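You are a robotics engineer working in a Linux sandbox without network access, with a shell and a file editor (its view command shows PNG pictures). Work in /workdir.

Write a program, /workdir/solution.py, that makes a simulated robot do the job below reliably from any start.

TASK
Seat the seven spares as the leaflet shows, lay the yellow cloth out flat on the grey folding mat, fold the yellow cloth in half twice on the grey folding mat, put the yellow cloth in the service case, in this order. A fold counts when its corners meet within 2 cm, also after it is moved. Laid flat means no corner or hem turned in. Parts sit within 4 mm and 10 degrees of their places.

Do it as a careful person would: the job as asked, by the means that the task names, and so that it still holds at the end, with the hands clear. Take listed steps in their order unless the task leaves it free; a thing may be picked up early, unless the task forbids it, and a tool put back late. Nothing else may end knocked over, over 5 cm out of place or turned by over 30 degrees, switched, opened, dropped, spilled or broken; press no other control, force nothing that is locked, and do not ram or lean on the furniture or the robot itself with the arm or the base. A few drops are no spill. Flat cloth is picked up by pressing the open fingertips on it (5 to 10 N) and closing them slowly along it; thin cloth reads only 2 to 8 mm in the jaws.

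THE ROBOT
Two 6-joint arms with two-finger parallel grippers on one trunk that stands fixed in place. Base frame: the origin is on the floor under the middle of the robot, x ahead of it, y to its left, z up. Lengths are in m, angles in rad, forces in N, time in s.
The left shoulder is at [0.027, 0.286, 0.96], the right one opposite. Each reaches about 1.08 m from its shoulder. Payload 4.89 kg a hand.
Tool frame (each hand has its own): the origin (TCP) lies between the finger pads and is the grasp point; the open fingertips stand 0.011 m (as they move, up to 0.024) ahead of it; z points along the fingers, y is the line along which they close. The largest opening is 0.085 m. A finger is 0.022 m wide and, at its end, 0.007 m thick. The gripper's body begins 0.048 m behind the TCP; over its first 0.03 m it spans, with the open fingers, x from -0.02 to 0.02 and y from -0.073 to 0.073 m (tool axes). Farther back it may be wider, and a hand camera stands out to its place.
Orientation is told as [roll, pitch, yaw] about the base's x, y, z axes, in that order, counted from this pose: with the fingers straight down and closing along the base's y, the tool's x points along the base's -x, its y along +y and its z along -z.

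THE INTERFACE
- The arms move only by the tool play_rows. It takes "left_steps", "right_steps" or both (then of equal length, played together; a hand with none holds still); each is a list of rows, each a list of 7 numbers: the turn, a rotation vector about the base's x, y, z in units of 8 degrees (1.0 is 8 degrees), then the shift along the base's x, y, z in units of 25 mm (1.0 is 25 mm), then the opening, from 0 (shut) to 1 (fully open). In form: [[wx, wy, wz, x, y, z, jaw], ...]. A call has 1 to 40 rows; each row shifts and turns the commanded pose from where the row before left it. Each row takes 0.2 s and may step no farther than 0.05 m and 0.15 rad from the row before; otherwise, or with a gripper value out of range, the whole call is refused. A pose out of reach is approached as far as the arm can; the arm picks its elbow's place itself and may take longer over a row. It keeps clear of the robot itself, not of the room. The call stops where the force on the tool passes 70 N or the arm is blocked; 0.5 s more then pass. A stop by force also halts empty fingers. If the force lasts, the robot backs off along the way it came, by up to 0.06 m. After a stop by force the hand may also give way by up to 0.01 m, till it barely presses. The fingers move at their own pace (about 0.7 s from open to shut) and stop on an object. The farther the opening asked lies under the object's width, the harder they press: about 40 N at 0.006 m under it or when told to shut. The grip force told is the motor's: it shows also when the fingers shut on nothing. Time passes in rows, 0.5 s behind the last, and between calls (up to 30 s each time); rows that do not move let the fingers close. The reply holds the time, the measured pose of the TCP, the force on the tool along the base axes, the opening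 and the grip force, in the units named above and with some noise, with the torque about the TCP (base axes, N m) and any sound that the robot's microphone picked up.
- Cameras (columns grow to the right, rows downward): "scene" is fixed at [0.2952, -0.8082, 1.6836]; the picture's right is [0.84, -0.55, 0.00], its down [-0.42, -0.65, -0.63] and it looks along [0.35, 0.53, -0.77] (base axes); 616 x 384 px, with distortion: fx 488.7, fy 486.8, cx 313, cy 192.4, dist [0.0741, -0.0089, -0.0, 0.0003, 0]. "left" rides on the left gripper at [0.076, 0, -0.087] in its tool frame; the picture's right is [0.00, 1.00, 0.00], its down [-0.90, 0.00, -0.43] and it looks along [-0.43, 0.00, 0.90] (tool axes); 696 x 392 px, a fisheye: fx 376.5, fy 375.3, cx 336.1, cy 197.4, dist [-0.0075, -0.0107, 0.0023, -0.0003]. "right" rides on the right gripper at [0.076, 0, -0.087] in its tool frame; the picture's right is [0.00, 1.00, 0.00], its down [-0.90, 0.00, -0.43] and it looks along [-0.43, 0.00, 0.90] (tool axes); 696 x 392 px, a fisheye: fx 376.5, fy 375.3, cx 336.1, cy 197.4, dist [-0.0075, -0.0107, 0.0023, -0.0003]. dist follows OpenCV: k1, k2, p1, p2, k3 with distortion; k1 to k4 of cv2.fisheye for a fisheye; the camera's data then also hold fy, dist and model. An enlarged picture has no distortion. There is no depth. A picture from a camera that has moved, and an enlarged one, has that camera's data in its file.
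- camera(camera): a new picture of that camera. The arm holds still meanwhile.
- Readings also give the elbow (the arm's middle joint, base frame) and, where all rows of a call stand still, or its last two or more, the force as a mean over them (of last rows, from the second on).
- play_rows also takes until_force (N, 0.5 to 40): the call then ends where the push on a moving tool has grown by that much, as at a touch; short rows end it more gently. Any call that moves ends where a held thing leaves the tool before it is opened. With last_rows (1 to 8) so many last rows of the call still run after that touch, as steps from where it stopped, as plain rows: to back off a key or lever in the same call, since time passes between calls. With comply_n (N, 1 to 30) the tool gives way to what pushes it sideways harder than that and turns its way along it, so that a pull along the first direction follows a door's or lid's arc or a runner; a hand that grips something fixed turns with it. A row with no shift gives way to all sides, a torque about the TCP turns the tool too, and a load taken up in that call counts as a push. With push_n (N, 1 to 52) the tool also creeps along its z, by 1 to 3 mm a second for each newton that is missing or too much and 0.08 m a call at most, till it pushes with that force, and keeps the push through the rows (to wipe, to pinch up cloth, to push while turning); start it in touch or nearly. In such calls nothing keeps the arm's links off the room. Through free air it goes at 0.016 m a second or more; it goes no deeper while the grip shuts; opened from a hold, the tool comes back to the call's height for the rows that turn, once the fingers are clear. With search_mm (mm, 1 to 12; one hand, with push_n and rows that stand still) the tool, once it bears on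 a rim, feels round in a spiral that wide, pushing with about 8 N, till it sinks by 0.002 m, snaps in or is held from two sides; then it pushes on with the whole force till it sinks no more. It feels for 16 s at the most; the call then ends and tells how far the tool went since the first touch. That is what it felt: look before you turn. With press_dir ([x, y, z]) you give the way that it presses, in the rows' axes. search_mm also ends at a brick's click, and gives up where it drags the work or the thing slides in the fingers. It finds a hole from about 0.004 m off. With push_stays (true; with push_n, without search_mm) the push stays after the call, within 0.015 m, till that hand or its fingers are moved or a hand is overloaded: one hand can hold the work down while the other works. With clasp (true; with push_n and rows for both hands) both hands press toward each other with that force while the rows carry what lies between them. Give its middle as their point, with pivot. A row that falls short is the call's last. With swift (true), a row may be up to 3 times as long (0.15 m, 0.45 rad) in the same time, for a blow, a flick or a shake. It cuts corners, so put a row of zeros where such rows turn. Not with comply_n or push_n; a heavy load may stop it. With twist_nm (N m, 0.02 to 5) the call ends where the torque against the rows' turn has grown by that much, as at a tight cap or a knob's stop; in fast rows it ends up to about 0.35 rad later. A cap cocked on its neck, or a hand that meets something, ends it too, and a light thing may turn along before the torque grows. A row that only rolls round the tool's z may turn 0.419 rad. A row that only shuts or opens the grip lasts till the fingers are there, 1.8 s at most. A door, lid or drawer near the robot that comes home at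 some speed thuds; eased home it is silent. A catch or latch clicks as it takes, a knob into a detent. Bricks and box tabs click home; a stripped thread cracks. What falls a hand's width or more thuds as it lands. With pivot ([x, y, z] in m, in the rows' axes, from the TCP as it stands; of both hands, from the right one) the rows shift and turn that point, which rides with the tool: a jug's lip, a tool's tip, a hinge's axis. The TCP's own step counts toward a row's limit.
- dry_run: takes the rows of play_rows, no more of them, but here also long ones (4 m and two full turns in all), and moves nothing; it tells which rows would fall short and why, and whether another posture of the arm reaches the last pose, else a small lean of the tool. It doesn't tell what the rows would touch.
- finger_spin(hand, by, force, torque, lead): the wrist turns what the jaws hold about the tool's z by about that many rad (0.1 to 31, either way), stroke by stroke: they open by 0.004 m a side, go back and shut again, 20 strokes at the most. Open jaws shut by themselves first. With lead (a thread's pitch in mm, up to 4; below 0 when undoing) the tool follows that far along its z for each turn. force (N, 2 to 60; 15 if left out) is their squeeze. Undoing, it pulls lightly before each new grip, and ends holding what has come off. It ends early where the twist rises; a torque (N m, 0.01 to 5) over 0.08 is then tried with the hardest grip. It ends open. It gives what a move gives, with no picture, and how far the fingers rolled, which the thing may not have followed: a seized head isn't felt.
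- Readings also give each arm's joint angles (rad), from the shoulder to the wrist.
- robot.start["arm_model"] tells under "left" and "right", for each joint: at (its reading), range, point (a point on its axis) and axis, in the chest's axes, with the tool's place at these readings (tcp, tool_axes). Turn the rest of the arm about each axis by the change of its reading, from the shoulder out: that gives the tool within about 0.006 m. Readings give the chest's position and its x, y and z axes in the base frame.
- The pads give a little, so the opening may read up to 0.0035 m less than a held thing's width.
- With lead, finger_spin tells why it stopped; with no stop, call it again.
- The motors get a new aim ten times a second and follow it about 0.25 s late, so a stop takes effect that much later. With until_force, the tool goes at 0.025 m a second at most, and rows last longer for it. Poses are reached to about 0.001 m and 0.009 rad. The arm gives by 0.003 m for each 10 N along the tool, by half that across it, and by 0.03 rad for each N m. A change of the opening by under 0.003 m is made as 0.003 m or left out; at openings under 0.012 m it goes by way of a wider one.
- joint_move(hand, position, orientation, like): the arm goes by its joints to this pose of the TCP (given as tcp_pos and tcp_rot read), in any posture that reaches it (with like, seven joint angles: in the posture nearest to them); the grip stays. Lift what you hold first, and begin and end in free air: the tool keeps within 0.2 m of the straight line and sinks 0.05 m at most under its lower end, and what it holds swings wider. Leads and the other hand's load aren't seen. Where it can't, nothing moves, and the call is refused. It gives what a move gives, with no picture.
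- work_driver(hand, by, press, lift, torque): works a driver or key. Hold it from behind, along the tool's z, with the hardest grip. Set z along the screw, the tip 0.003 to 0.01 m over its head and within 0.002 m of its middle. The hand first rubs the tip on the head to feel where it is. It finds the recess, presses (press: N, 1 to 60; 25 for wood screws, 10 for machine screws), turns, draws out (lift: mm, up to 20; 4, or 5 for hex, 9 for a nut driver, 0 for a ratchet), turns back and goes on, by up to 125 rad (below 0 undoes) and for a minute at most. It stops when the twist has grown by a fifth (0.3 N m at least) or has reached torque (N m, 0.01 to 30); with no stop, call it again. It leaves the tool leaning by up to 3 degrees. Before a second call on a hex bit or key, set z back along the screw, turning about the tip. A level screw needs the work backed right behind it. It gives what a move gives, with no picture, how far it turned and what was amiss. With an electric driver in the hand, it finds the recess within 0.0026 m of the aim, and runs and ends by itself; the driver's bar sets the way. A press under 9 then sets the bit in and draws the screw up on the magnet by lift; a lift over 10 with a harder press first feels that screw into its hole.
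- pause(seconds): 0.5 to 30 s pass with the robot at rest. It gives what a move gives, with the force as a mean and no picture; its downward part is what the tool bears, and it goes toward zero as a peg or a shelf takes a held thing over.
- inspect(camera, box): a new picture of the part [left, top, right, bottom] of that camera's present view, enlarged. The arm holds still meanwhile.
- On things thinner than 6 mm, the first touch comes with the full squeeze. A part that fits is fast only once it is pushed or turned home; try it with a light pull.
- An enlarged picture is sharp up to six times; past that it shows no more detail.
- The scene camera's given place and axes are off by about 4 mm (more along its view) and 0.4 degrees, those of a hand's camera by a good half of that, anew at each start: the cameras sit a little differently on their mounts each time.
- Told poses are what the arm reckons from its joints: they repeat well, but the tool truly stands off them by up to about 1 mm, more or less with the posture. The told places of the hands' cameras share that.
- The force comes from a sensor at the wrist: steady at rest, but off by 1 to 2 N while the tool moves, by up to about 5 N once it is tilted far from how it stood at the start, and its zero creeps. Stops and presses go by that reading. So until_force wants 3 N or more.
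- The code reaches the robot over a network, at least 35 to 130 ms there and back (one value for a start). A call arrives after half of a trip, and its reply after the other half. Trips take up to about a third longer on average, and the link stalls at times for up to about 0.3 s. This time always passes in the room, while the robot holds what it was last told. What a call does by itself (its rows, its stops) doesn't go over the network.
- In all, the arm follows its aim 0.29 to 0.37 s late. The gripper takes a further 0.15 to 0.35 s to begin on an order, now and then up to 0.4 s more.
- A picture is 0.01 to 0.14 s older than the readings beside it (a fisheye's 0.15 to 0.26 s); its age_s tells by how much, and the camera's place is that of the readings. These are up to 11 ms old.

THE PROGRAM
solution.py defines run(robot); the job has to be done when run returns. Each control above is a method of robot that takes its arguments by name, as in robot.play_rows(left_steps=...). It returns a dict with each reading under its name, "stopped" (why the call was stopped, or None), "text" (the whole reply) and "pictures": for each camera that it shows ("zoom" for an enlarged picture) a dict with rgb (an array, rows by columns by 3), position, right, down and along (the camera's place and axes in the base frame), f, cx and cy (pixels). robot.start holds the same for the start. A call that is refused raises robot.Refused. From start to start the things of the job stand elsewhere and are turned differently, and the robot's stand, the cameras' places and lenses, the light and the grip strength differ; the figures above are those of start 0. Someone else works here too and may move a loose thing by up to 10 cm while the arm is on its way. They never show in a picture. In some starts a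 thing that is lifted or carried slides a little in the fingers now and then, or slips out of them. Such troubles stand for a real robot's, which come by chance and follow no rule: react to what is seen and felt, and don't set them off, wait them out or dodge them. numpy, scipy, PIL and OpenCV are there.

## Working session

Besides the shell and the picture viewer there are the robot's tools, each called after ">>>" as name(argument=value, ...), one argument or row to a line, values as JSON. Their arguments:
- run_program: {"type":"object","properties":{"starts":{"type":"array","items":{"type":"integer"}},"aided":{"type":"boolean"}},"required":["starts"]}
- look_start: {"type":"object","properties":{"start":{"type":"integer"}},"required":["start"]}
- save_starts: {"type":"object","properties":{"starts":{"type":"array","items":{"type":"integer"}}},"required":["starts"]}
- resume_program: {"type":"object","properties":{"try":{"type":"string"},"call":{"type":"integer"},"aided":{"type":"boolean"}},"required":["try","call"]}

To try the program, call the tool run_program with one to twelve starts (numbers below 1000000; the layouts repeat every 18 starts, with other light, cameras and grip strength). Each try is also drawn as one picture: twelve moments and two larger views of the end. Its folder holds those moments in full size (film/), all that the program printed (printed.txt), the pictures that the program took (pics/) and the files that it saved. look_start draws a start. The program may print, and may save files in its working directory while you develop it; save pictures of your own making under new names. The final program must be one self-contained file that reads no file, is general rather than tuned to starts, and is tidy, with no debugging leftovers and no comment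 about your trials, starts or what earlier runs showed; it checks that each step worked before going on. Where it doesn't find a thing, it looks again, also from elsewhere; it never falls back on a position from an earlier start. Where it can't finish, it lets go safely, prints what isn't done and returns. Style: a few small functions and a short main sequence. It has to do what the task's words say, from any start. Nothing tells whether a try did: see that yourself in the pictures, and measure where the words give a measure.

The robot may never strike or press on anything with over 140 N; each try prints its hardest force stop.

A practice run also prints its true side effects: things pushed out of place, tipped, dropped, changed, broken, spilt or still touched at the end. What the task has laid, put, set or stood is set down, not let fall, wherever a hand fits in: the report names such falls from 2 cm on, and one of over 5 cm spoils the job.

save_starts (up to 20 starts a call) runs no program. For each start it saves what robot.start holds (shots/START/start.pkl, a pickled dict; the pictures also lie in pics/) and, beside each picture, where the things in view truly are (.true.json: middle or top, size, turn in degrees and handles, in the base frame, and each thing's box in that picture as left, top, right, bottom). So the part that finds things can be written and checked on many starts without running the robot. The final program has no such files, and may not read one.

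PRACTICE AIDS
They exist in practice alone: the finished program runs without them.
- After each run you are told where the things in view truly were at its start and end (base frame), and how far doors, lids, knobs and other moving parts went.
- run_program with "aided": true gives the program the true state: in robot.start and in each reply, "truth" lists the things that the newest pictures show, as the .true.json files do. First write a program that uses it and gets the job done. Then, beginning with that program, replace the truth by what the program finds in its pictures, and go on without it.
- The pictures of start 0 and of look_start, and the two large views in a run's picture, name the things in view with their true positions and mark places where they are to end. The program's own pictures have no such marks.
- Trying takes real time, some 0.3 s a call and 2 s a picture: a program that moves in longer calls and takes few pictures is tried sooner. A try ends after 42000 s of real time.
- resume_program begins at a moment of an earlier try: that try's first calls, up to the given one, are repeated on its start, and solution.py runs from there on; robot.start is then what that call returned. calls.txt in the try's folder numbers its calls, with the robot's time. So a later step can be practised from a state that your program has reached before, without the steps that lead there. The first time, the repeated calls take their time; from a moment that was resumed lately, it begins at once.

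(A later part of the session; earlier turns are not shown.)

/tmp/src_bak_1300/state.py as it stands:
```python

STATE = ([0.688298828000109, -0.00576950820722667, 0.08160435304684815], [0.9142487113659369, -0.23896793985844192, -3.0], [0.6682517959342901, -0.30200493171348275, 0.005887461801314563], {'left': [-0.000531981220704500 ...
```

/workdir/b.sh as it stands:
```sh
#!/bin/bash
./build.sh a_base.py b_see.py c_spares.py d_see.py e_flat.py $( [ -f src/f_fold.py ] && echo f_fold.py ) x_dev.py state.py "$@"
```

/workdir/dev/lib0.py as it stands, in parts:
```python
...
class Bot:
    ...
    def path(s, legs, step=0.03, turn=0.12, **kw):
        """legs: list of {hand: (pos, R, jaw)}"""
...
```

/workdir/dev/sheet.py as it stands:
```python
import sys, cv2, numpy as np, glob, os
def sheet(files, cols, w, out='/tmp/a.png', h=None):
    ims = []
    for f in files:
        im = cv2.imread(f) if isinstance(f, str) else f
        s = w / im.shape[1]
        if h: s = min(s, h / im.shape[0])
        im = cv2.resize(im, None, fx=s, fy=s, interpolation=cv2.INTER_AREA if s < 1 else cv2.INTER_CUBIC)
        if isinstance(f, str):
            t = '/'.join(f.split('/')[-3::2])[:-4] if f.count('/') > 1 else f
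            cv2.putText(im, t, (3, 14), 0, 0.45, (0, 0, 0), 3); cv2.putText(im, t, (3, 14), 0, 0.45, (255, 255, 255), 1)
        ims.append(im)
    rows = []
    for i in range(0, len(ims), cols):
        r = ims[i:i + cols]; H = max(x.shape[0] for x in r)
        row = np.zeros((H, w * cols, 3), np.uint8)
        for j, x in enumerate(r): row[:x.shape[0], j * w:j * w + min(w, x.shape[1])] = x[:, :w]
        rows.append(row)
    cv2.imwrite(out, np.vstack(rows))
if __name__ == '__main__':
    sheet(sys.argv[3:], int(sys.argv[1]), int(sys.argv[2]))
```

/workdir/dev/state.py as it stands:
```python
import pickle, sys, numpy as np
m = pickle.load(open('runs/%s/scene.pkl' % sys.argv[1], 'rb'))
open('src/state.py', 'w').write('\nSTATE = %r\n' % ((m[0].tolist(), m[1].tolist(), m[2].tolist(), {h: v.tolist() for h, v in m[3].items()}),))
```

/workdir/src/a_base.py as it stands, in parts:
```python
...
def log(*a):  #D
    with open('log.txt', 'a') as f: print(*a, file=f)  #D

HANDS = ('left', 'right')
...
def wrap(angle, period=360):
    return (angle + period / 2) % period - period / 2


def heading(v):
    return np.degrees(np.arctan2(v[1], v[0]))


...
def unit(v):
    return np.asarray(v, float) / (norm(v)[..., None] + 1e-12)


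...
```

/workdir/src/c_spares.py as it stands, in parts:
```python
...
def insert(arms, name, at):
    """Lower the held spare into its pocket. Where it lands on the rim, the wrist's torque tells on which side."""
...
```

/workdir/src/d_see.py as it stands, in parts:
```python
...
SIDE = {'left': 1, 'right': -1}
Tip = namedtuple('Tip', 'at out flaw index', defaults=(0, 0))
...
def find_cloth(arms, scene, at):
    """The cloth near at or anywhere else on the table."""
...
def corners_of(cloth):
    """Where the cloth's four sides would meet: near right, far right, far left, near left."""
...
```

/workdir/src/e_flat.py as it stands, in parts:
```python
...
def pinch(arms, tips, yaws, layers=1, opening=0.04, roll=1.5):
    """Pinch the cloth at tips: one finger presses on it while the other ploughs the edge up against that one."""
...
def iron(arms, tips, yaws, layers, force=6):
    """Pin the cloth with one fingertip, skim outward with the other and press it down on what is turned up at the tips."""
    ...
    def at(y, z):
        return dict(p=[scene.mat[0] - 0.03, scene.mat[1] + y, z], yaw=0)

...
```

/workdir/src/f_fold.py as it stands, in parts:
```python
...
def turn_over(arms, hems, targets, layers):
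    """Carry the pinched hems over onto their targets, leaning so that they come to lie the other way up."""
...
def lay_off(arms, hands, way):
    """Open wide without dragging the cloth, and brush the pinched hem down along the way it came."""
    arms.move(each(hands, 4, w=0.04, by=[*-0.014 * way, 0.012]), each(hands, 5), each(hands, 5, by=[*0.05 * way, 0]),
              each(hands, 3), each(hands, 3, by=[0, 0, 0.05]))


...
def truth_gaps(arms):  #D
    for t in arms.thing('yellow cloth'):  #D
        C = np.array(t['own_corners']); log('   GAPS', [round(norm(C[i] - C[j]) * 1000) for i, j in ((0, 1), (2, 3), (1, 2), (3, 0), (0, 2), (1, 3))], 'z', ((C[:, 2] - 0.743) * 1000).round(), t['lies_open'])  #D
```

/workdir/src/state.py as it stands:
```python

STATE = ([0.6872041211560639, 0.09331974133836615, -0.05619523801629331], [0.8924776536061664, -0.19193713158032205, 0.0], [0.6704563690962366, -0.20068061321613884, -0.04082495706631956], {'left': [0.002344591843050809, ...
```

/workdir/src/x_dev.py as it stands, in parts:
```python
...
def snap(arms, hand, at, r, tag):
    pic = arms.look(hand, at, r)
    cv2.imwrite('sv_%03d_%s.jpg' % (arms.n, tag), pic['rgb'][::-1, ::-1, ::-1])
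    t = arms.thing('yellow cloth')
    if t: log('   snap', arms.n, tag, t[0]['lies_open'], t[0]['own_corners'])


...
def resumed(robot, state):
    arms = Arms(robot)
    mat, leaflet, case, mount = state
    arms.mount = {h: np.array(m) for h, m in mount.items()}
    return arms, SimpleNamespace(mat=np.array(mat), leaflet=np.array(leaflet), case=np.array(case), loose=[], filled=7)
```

```bash
cd /workdir; cat src/m_x4.py src/m_y1.py src/m_y2.py src/m_y3.py | cut -c1-220; ls runs | awk -F_ '{print $1}' | uniq -c | tr '\n' ';'
```

```text
def run(robot):
    arms = Arms(robot); h = 'right'
    C, _ = truth_cloth(arms); Q = square(C)
    arms.go('left', dict(p=[0.5, 0.3, 1.0], yaw=0))
    c = Q['fr'][:2]; out = unit([1, -1])
    observe(arms, 'left', c, -135, dist=0.15, height=0.08, pitch=42) if 0 else None
    trials = [('fr', unit([1, -1]), 0.03, 0.004, 0), ('fr', unit([1, -1]), 0.03, 0.004, 4), ('nr', unit([-1, -1]), 0.03, 0.004, 4)]
    for k, (name, out, w, gap, tilt) in enumerate(trials):
        c = Q[name][:2]
        if k == 0: observe(arms, 'left', c, -120, dist=0.17, height=0.09, pitch=40)
        if k == 2: observe(arms, 'left', c, -50, dist=0.17, height=0.09, pitch=40)
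        yaw = 90 + wrap(heading(out), 180)
        g = grip_pose(h, c + out * (gap - w / 2), yaw, w, 0.743); g['tilt'] = g['tilt'] + [0, -tilt * np.sign(along(yaw + 90) @ out)]
        arms.go(h, {**g, 'p': g['p'] + [0, 0, 0.05]}); arms.go(h, {**g, 'p': g['p'] + [0, 0, 0.003]}, step=0.02)
        P = np.r_[c - out * 0.012, 0.75]
        arms.move({h: {}, 'n': 4}, push_n=7, push_stays=True); arms.say('press', h); log('   T', arms.reading[h + '_wrist_torque'])
        snap(arms, 'left', P, 0.035, 'press%d' % k)
        arms.move({h: dict(by=[*(-out * (w - 0.014) / 2), 0], w=0.014), 'n': 4}, push_n=7, push_stays=True); arms.say('half', h)
        snap(arms, 'left', P, 0.035, 'half%d' % k)
        arms.move({h: dict(w=0)}, push_n=7); arms.say('shut', h)
        snap(arms, 'left', P, 0.035, 'shut%d' % k)
        arms.go(h, dict(by=[0, 0, 0.03]), step=0.015); arms.say('lift', h)
        snap(arms, 'left', P + [0, 0, 0.015], 0.035, 'lift%d' % k)
        arms.go(h, dict(by=[0, 0, -0.022]), step=0.015)
        arms.move({h: dict(by=[*(out * 0.02), 0], w=0.04), 'n': 4}, {h: {}, 'n': 2})
        arms.go(h, dict(by=[0, 0, 0.05]))
        snap(arms, 'left', P, 0.035, 'left%d' % k)
        Q = square(np.array(arms.thing('yellow cloth')[0]['own_corners']))


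def rolled_at(hand, at, z, yaw, way, roll, opening=0):
    """Fingertips at a point, the hand leaning by roll toward way."""
    side = np.sign(along(yaw + 90) @ way)
    frame = axes(yaw, 0, -side * roll)
    return dict(p=np.r_[at, z + 0.007 * np.sin(np.radians(abs(roll)))] - frame[:, 2] * tip_ahead(opening), yaw=yaw, tilt=(0, -side * roll), w=opening)


def run(robot):
    arms, scene = resumed(robot, STATE)
    cloth = find_cloth(arms, scene, scene.mat)
    nr, fr, fl, nl = corners_of(cloth)
    g = 0.06 / CLOTH
    src = dict(left=fl + g * (fr - fl), right=fr + g * (fl - fr)); dst = dict(left=nl + g * (nr - nl), right=nr + g * (nl - nr))
    out = turned(unit(fl - fr), -90)
    yaws = {h: heading(out) - 90 * s for h, s in SIDE.items()}
    ok = pinch(arms, {h: Tip(src[h], out) for h in HANDS}, yaws)
    for h in HANDS: snap(arms, h, arms.pos(h) - [0, 0, 0.02], 0.05, 'grip' + h)
    mid = np.r_[(nr + fl) / 2, 0.78]
    sideview(arms, mid, 'grip', 0.15)
    d = 0.037
    a = {h: src[h] - out * d for h in HANDS}; b = {h: dst[h] + out * d for h in HANDS}
    def at(f, z, roll):
        return {h: rolled_at(h, a[h] + f * (b[h] - a[h]), MAT_TOP + z, yaws[h], -out, roll) for h in HANDS}
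    arms.move(at(0.2, 0.065, 0), at(0.5, 0.09, 15), step=0.02)
    sideview(arms, mid, 'mid', 0.15)
    arms.move(at(0.8, 0.05, 35), at(1, 0.015, 45), step=0.015); arms.say('over', *HANDS)
    sideview(arms, mid, 'over', 0.15)
    for h in HANDS: snap(arms, h, np.r_[b[h], 0.76], 0.07, 'over' + h)
    arms.move(each(HANDS, w=0.012), each(HANDS, by=[*(-out * 0.04), 0.015]), each(HANDS, by=[*(-out * 0.02), 0.06]), step=0.01)
    sideview(arms, mid, 'rel', 0.15)
    topview(arms, scene.mat, 'fold1')


def let_out(arms, way, hands):
    arms.move(each(hands, 4, w=0.04, by=[*(-way * 0.014), 0.012]), each(hands, 5), each(hands, 5, by=[*(way * 0.05), 0]), each(hands, 3), each(hands, 3, by=[0, 0, 0.05]))


def run(robot):
    arms, scene = resumed(robot, STATE)
    cloth = find_cloth(arms, scene, scene.mat)
    nr, fr, fl, nl = corners_of(cloth)
    g = 0.06 / CLOTH
    out = turned(unit(fl - fr), -90)
    hems = dict(left=Tip(fl + g * (fr - fl), out), right=Tip(fr + g * (fl - fr), out)); dst = dict(left=nl + g * (nr - nl), right=nr + g * (nl - nr))
    yaws = {h: heading(out) - 90 * s for h, s in SIDE.items()}
    pinch(arms, hems, yaws)
    turn_over(arms, hems, dst, 1)
    let_out(arms, -out, HANDS)
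    iron(arms, {h: Tip(dst[h], -out) for h in HANDS}, yaws, 2)
    iron(arms, {'left': Tip(nl, unit(unit(nl - nr) - out))}, {'left': -135}, 2)
    stand_by(arms, 'right', scene)
    cloth = see_cloth(arms, scene, (nr + nl) / 2 + 0.07 * out)
    nr, fr, fl, nl = corners_of(cloth); log('sides', sides_of(corners_of(cloth)))
    out = turned(unit(fr - nr), -90)
    hem = {'left': Tip(nr + 0.06 * unit(fr - nr), out)}; dst = {'left': nl + 0.06 * unit(fl - nl)}
    yaws = {'left': heading(out) + 90}
    pinch(arms, hem, yaws, 2)
    snap(arms, 'left', arms.pos('left') - [0, 0, 0.02], 0.07, 'grip2')
    turn_over(arms, hem, dst, 2, 45)
    snap(arms, 'left', np.r_[dst['left'] + 0.04 * out, 0.76], 0.09, 'over2')
    let_out(arms, -out, ['left'])
    snap(arms, 'left', np.r_[dst['left'] + 0.04 * out, 0.76], 0.09, 'rel2')
    iron(arms, {'left': Tip(dst['left'], -out)}, yaws, 4)
    snap(arms, 'left', np.r_[dst['left'] + 0.04 * out, 0.76], 0.09, 'iron2')
    cloth = see_cloth(arms, scene, (nr + fl) / 2 - 0.07 * out)
    nr, fr, fl, nl = corners_of(cloth); log('sides', sides_of(corners_of(cloth)))
    stand_by(arms, 'left', scene)
    out = turned(unit(nl - nr), 90)
    hem = Tip(nl + 0.05 * unit(nr - nl), out)
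    yaw = wrap(heading(out) - 90)
    pinch(arms, {'right': hem}, {'right': yaw}, 4)
    snap(arms, 'right', arms.pos('right') - [0, 0, 0.02], 0.07, 'grip4')
    end = placed([-0.059 - 0.069 + BITE, 0.019], scene.case)
    arms.go('right', tips_at('right', hem.at - 0.07 * out, MAT_TOP + 0.08, yaw, 0), tips_at('right', hem.at - 0.07 * out, MAT_TOP + 0.14, yaw, 0), step=0.02)
    sideview(arms, arms.pos('right') - [0, 0, 0.07], 'hang', 0.12)
    arms.go('right', *[tips_at('right', end + [s, 0], CASE_FLOOR + h, 90, 0) for s, h in ((0.07, 0.14), (0.055, 0.11), (0.03, 0.07), (0.01, 0.04), (0, 0.016))], step=0.015)
    sideview(arms, arms.pos('right') - [0, 0, 0.02], 'laid', 0.12)
    arms.go('right', dict(w=0.035), dict(by=[0, 0, 0.08]), step=0.015)
    pic = arms.view('right', np.r_[placed([-0.059, 0], scene.case), 0.75], 0.11, 0.2)
    snap(arms, 'right', np.r_[placed([-0.059, 0], scene.case), 0.75], 0.11, 'end')


def run(robot):
    arms, scene = resumed(robot, STATE)
    cloth = find_cloth(arms, scene, scene.mat)
    nr, fr, fl, nl = corners_of(cloth)
    g = 0.06 / CLOTH
    out = turned(unit(fl - fr), -90)
    hems = dict(left=Tip(fl + g * (fr - fl), out), right=Tip(fr + g * (fl - fr), out)); dst = dict(left=nl + g * (nr - nl), right=nr + g * (nl - nr))
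    yaws = {h: heading(out) - 90 * s for h, s in SIDE.items()}
    def both(tag):
        for h in HANDS: snap(arms, h, np.r_[dst[h] + 0.03 * out + [0, 0.02 * SIDE[h]], 0.755], 0.06, tag + h[0])
    pinch(arms, hems, yaws)
    turn_over(arms, hems, dst, 1)
    both('over')
    arms.move(each(HANDS, 4, w=0.04, by=[*(out * 0.014), 0.012]), each(HANDS, 3))
    both('open')
    arms.move(each(HANDS, by=[*(-out * 0.05), 0]), step=0.01)
    both('out')
    arms.move(each(HANDS, by=[0, 0, 0.05]), step=0.02)
    iron(arms, {h: Tip(dst[h], -out) for h in HANDS}, yaws, 2)
    both('iron')
    topview(arms, scene.mat, 'iron', False)
    iron(arms, {'left': Tip(nl, unit(unit(nl - nr) - out))}, {'left': -135}, 2)
    topview(arms, scene.mat, 'corner', False)
      1 002;      1 003;      1 004;      4 005;      4 006;      6 007;      1 008;      6 009;      8 010;      1 011;      1 012;      1 013;     12 014;      7 015;      4 016;      4 017;      8 018;      6 019;      5 020;      8 021;      4 022;      5 023;      5 024;      1 025;      1 026;      1 027;      1 028;      1 029;      1 030;     10 031;      1 032;      1 033;      1 034;      1 035;      1 036;      1 037;      1 038;      1 039;     10 040;      1 041;      1 042;
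```

```bash
cd /workdir; cat > src/m_z3.py <<'E'


def run(robot):
    arms, scene = resumed(robot, STATE)
    cloth = find_cloth(arms, scene, scene.mat)
    nr, fr, fl, nl = corners_of(cloth)
    out = unit(fr + fl - nr - nl)
    parts = dict(left=0.955, right=0.045)
    hems = {h: Tip(fr + p * (fl - fr), out) for h, p in parts.items()}
    targets = {h: nr + p * (nl - nr) for h, p in parts.items()}
    yaws = {h: wrap(heading(out), 180) - 90 * SIDE[h] for h in hems}
    def both(tag, at):
        for h in HANDS: snap(arms, h, np.r_[at[h], 0.755], 0.05, tag + h[0])
    log(pinch(arms, hems, yaws))
    both('grip', {h: hems[h].at - 0.03 * out for h in HANDS})
    turn_over(arms, hems, targets, 1)
    both('over', {h: targets[h] + 0.03 * out for h in HANDS})
    lay_off(arms, hems, -out)
    both('off', {h: targets[h] + 0.03 * out for h in HANDS}); truth_gaps(arms)
    iron(arms, {h: Tip(targets[h], -out) for h in HANDS}, yaws, 2)
    both('iron', {h: targets[h] + 0.03 * out for h in HANDS}); truth_gaps(arms)
    cloth = find_cloth(arms, scene, (nr + nl) / 2 + 0.07 * out); truth_gaps(arms)
    near_right, far_right, far_left, near_left = corners_of(cloth)
    out = unit(near_right + far_right - near_left - far_left)
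    hems = dict(left=Tip((near_right + far_right) / 2, out)); targets = dict(left=(near_left + far_left) / 2); yaws = dict(left=heading(out) + 90)
    log(pinch(arms, hems, yaws, 2, roll=4))
    turn_over(arms, hems, targets, 2)
    lay_off(arms, hems, -out)
    snap(arms, 'left', np.r_[targets['left'] + 0.04 * out, 0.755], 0.1, 'off2'); truth_gaps(arms)
    iron(arms, {'left': Tip(targets['left'], -out)}, yaws, 4)
    cloth = find_cloth(arms, scene, targets['left'] + 0.07 * out); truth_gaps(arms)
E
./b.sh m_z3.py
```

```text
1418 solution.py
```

>>> resume_program(
  try="040_start5",
  call=119,
  aided=true,
)

```text
start 5: the program ran to its end; ended at 334 s after 58 calls; force stops 0; side effects: none; picture: runs/043_start5/film.png
truly, at the start (base frame, m): oil bottle middle [0.745, -0.353, 0.782], turned -79.0 degrees; grease pot middle [0.556, -0.467, 0.762], turned -44.0 degrees; filter cartridge middle [0.623, -0.359, 0.764], turned -164.0 degrees; spare relay middle [0.72, -0.419, 0.762], turned -159.0 degrees; shock absorber middle [0.656, -0.448, 0.77], turned -2.0 degrees; suction cup middle [0.812, -0.382, 0.761], turned -62.0 degrees; suction cup middle [0.687, -0.347, 0.761], turned 118.0 degrees; yellow cloth middle [0.692, 0.316, 0.759], its own corners [[0.726, 0.387, 0.741], [0.675, 0.313, 0.742], [0.617, 0.207, 0.743], [0.639, 0.377, 0.745]], 27% lying open; grey folding mat top [0.688, 0.093, 0.742], turned -90.0 degrees; case top [0.611, -0.2, 0.744], turned -90.0 degrees; service case middle [0.67, -0.2, 0.752], turned -90.0 degrees; leaflet middle [0.985, -0.148, 0.873], turned -90.0 degrees
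truly, at the end (base frame, m): oil bottle middle [0.745, -0.353, 0.782], turned -79.0 degrees; grease pot middle [0.556, -0.467, 0.762], turned -44.0 degrees; filter cartridge middle [0.623, -0.359, 0.764], turned -164.0 degrees; spare relay middle [0.72, -0.419, 0.762], turned -159.0 degrees; shock absorber middle [0.656, -0.448, 0.77], turned -2.0 degrees; suction cup middle [0.812, -0.382, 0.761], turned -62.0 degrees; suction cup middle [0.687, -0.347, 0.761], turned 118.0 degrees; yellow cloth middle [0.601, 0.154, 0.748], its own corners [[0.537, 0.207, 0.756], [0.551, 0.22, 0.764], [0.529, 0.207, 0.759], [0.547, 0.212, 0.743]], 26% lying open; grey folding mat top [0.688, 0.093, 0.742], turned -90.0 degrees; case top [0.611, -0.2, 0.744], turned -90.0 degrees; service case middle [0.67, -0.2, 0.752], turned -90.0 degrees
```

```bash
cd /workdir; cat runs/043_start5/log.txt | cut -c1-200; python3 dev/sheet.py 4 400 runs/043_start5/sv_*.jpg
```

```text
   cloth 5 left area 1.01 0.99 [[0.542, -0.054, 0.747], [0.809, -0.035, 0.76], [0.808, 0.227, 0.743], [0.541, 0.216, 0.743]]
   edge left 0.0 -2.5
   edge right 3.2 9.2
 12  252s( 155) shut     left  p=[0.7792 0.2145 0.7671] a=[-88.  -0.  -1.] w=0.0027 F=[0.4 1.8 6.2] g=10
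 12  252s( 155) shut     right p=[ 0.7876 -0.0228  0.7674] a=[92. -0.  1.] w=0.0032 F=[0.4 0.3 6.8] g=8
 13  253s( 161) pinch    left  p=[0.7781 0.2142 0.7832] a=[-88.  -0.  -1.] w=0.0027 F=[-1.   0.4 -0.3] g=10
 13  253s( 161) pinch    right p=[ 0.7868 -0.0231  0.7834] a=[92. -0.  2.] w=0.0027 F=[ 0.3  0.5 -0.4] g=6
True
   snap 15 gripl 0.94 [[0.543, -0.054, 0.747], [0.787, -0.03, 0.779], [0.778, 0.224, 0.761], [0.543, 0.216, 0.743]]
   snap 17 gripr 0.94 [[0.543, -0.054, 0.747], [0.787, -0.03, 0.779], [0.778, 0.224, 0.761], [0.543, 0.216, 0.743]]
 19  261s( 206) over     left  p=[0.5519 0.2103 0.7803] a=[-88.   0.  45.] w=0.0027 F=[-2.1 -2.2 -0.8] g=10
 19  261s( 206) over     right p=[ 0.5572 -0.0403  0.7805] a=[ 92.  -0. -45.] w=0.0027 F=[-0.4  5.3  0.4] g=6
   snap 21 overl 0.5 [[0.543, -0.054, 0.747], [0.56, -0.047, 0.778], [0.567, 0.221, 0.765], [0.543, 0.216, 0.743]]
   snap 23 overr 0.5 [[0.543, -0.054, 0.747], [0.56, -0.047, 0.778], [0.567, 0.221, 0.765], [0.543, 0.216, 0.743]]
   snap 26 offl 0.51 [[0.543, -0.054, 0.746], [0.553, -0.048, 0.745], [0.547, 0.211, 0.764], [0.544, 0.216, 0.743]]
   snap 28 offr 0.51 [[0.543, -0.054, 0.746], [0.553, -0.048, 0.745], [0.547, 0.211, 0.764], [0.544, 0.216, 0.743]]
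   GAPS [12, 22, 260, 270, 266, 264] z [ 3.  2. 21.  0.] 0.51
 31  282s( 285) ironed   left  p=[0.5668 0.2101 0.7661] a=[-88.   0.   0.] w=0.0473 F=[-1.1 -0.4  4.3] g=2
 31  282s( 285) ironed   right p=[ 0.5738 -0.0396  0.7657] a=[92.  0. -0.] w=0.0488 F=[ 0.9 -0.8  6.6] g=1
   snap 34 ironl 0.51 [[0.543, -0.054, 0.746], [0.552, -0.06, 0.744], [0.531, 0.212, 0.757], [0.547, 0.212, 0.743]]
   snap 36 ironr 0.51 [[0.543, -0.054, 0.746], [0.552, -0.06, 0.744], [0.531, 0.212, 0.757], [0.547, 0.212, 0.743]]
   GAPS [11, 21, 273, 266, 266, 272] z [ 3.  1. 14.  0.] 0.51
   cloth 40 left area 0.51 0.51 [[0.543, -0.054, 0.746], [0.552, -0.06, 0.744], [0.531, 0.212, 0.757], [0.547, 0.212, 0.743]]
   GAPS [11, 21, 273, 266, 266, 272] z [ 3.  1. 14.  0.] 0.51
   edge left 1.2 -1.0
 45  307s( 351) shut     left  p=[ 0.6071 -0.03    0.7676] a=[2. 0. 4.] w=0.0036 F=[-1.6 -3.   5.5] g=11
 46  308s( 356) pinch    left  p=[ 0.6067 -0.0297  0.7852] a=[2. 0. 4.] w=0.0032 F=[-0.9  0.4 -0.7] g=10
True
 48  313s( 380) over     left  p=[0.6015 0.2054 0.7837] a=[  2.   0. -45.] w=0.0027 F=[ 0.7 -0.5 -0.1] g=8
   snap 51 off2 0.26 [[0.538, 0.207, 0.758], [0.552, 0.217, 0.768], [0.53, 0.207, 0.759], [0.547, 0.212, 0.743]]
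   GAPS [20, 24, 26, 18, 8, 26] z [15. 25. 16.  0.] 0.26
 54  329s( 416) ironed   left  p=[0.6015 0.189  0.7666] a=[2. 1. 0.] w=0.0485 F=[-0.4 -1.5  5.8] g=1
   cloth 58 left area 0.26 0.26 [[0.537, 0.207, 0.756], [0.551, 0.22, 0.764], [0.529, 0.207, 0.759], [0.547, 0.212, 0.743]]
   GAPS [21, 25, 26, 17, 9, 23] z [13. 21. 16.  0.] 0.26
```

View /tmp/a.png

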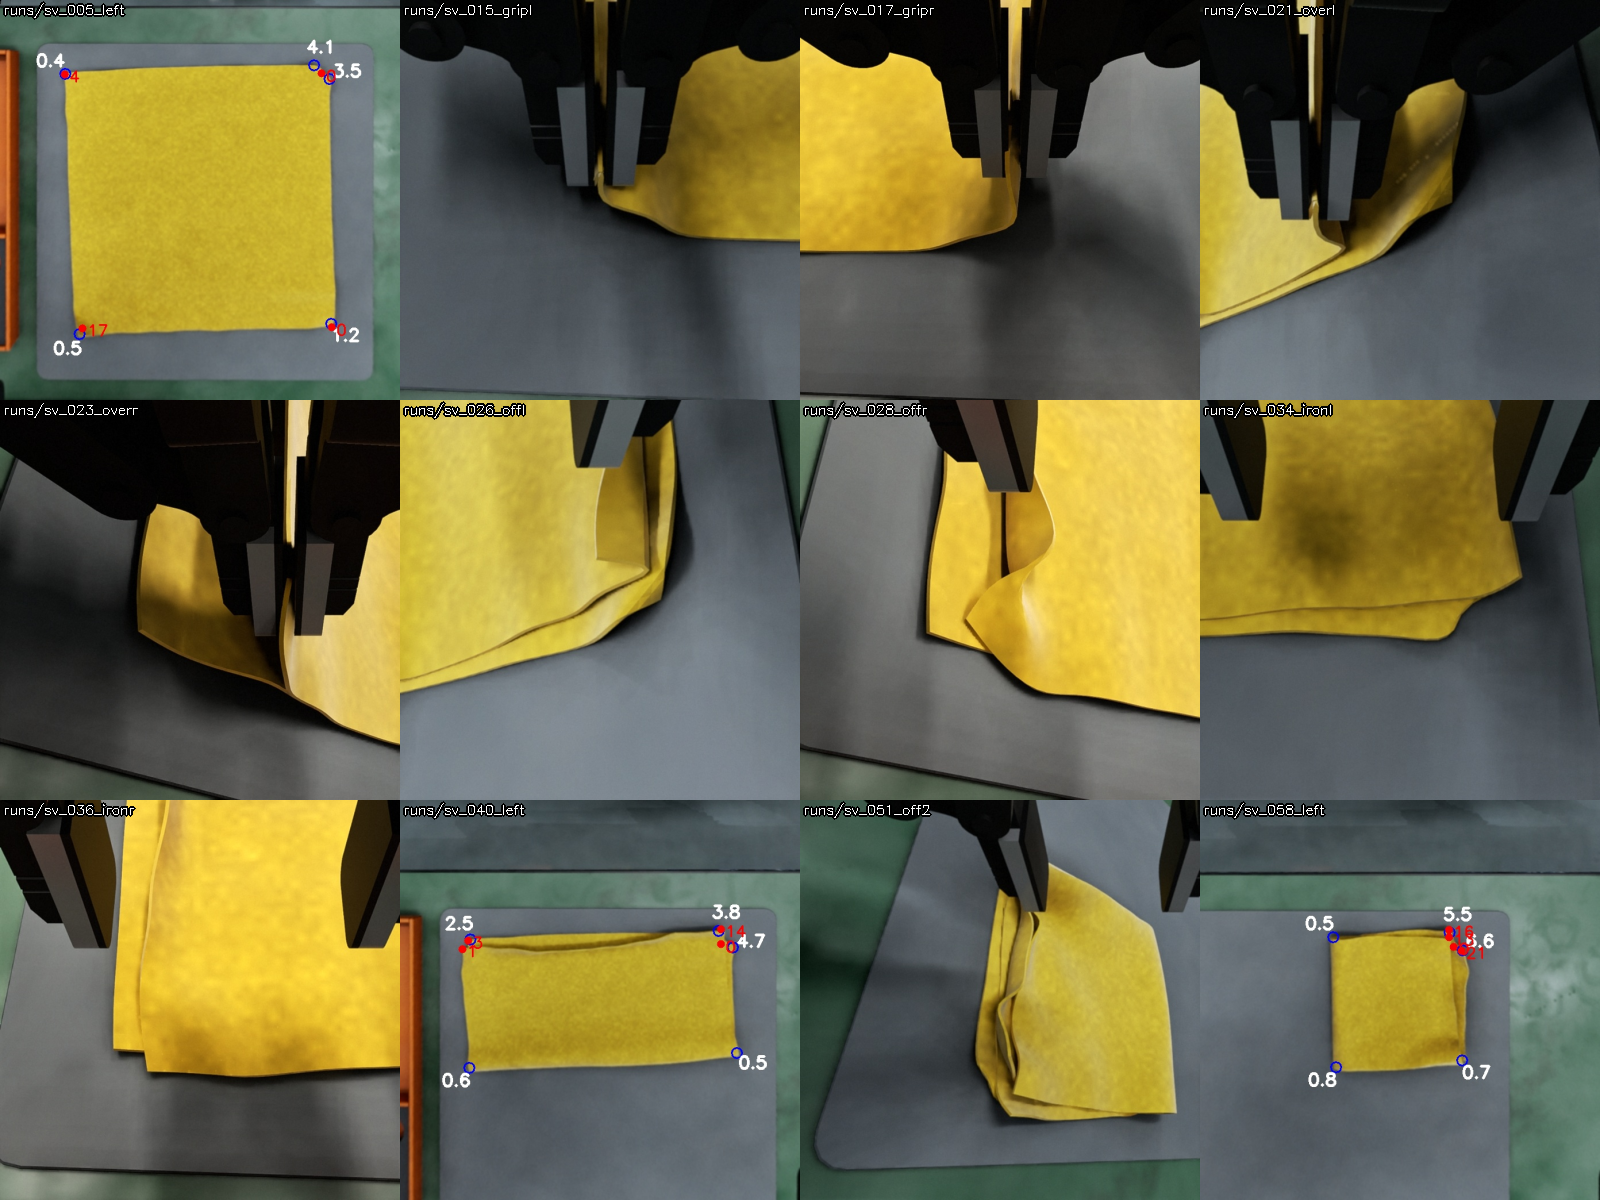

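```bash
cd /workdir; python3 - <<'E'
import sys, glob, cv2, numpy as np
sys.path.insert(0,'dev'); from sheet import sheet
ims=[]
for s in (0,1,2,3,5,13):
    f=sorted(glob.glob('runs/040_start%d/sv_*.jpg'%s))[:6]
    for x in f:
        im=cv2.resize(cv2.imread(x),(300,300),interpolation=cv2.INTER_AREA); cv2.putText(im,'%d:'%s+x.split('sv_')[1][:-4],(3,18),0,0.6,(255,255,255),2); ims.append(im)
sheet(ims,6,300)
E
```

```text
(no output)
```

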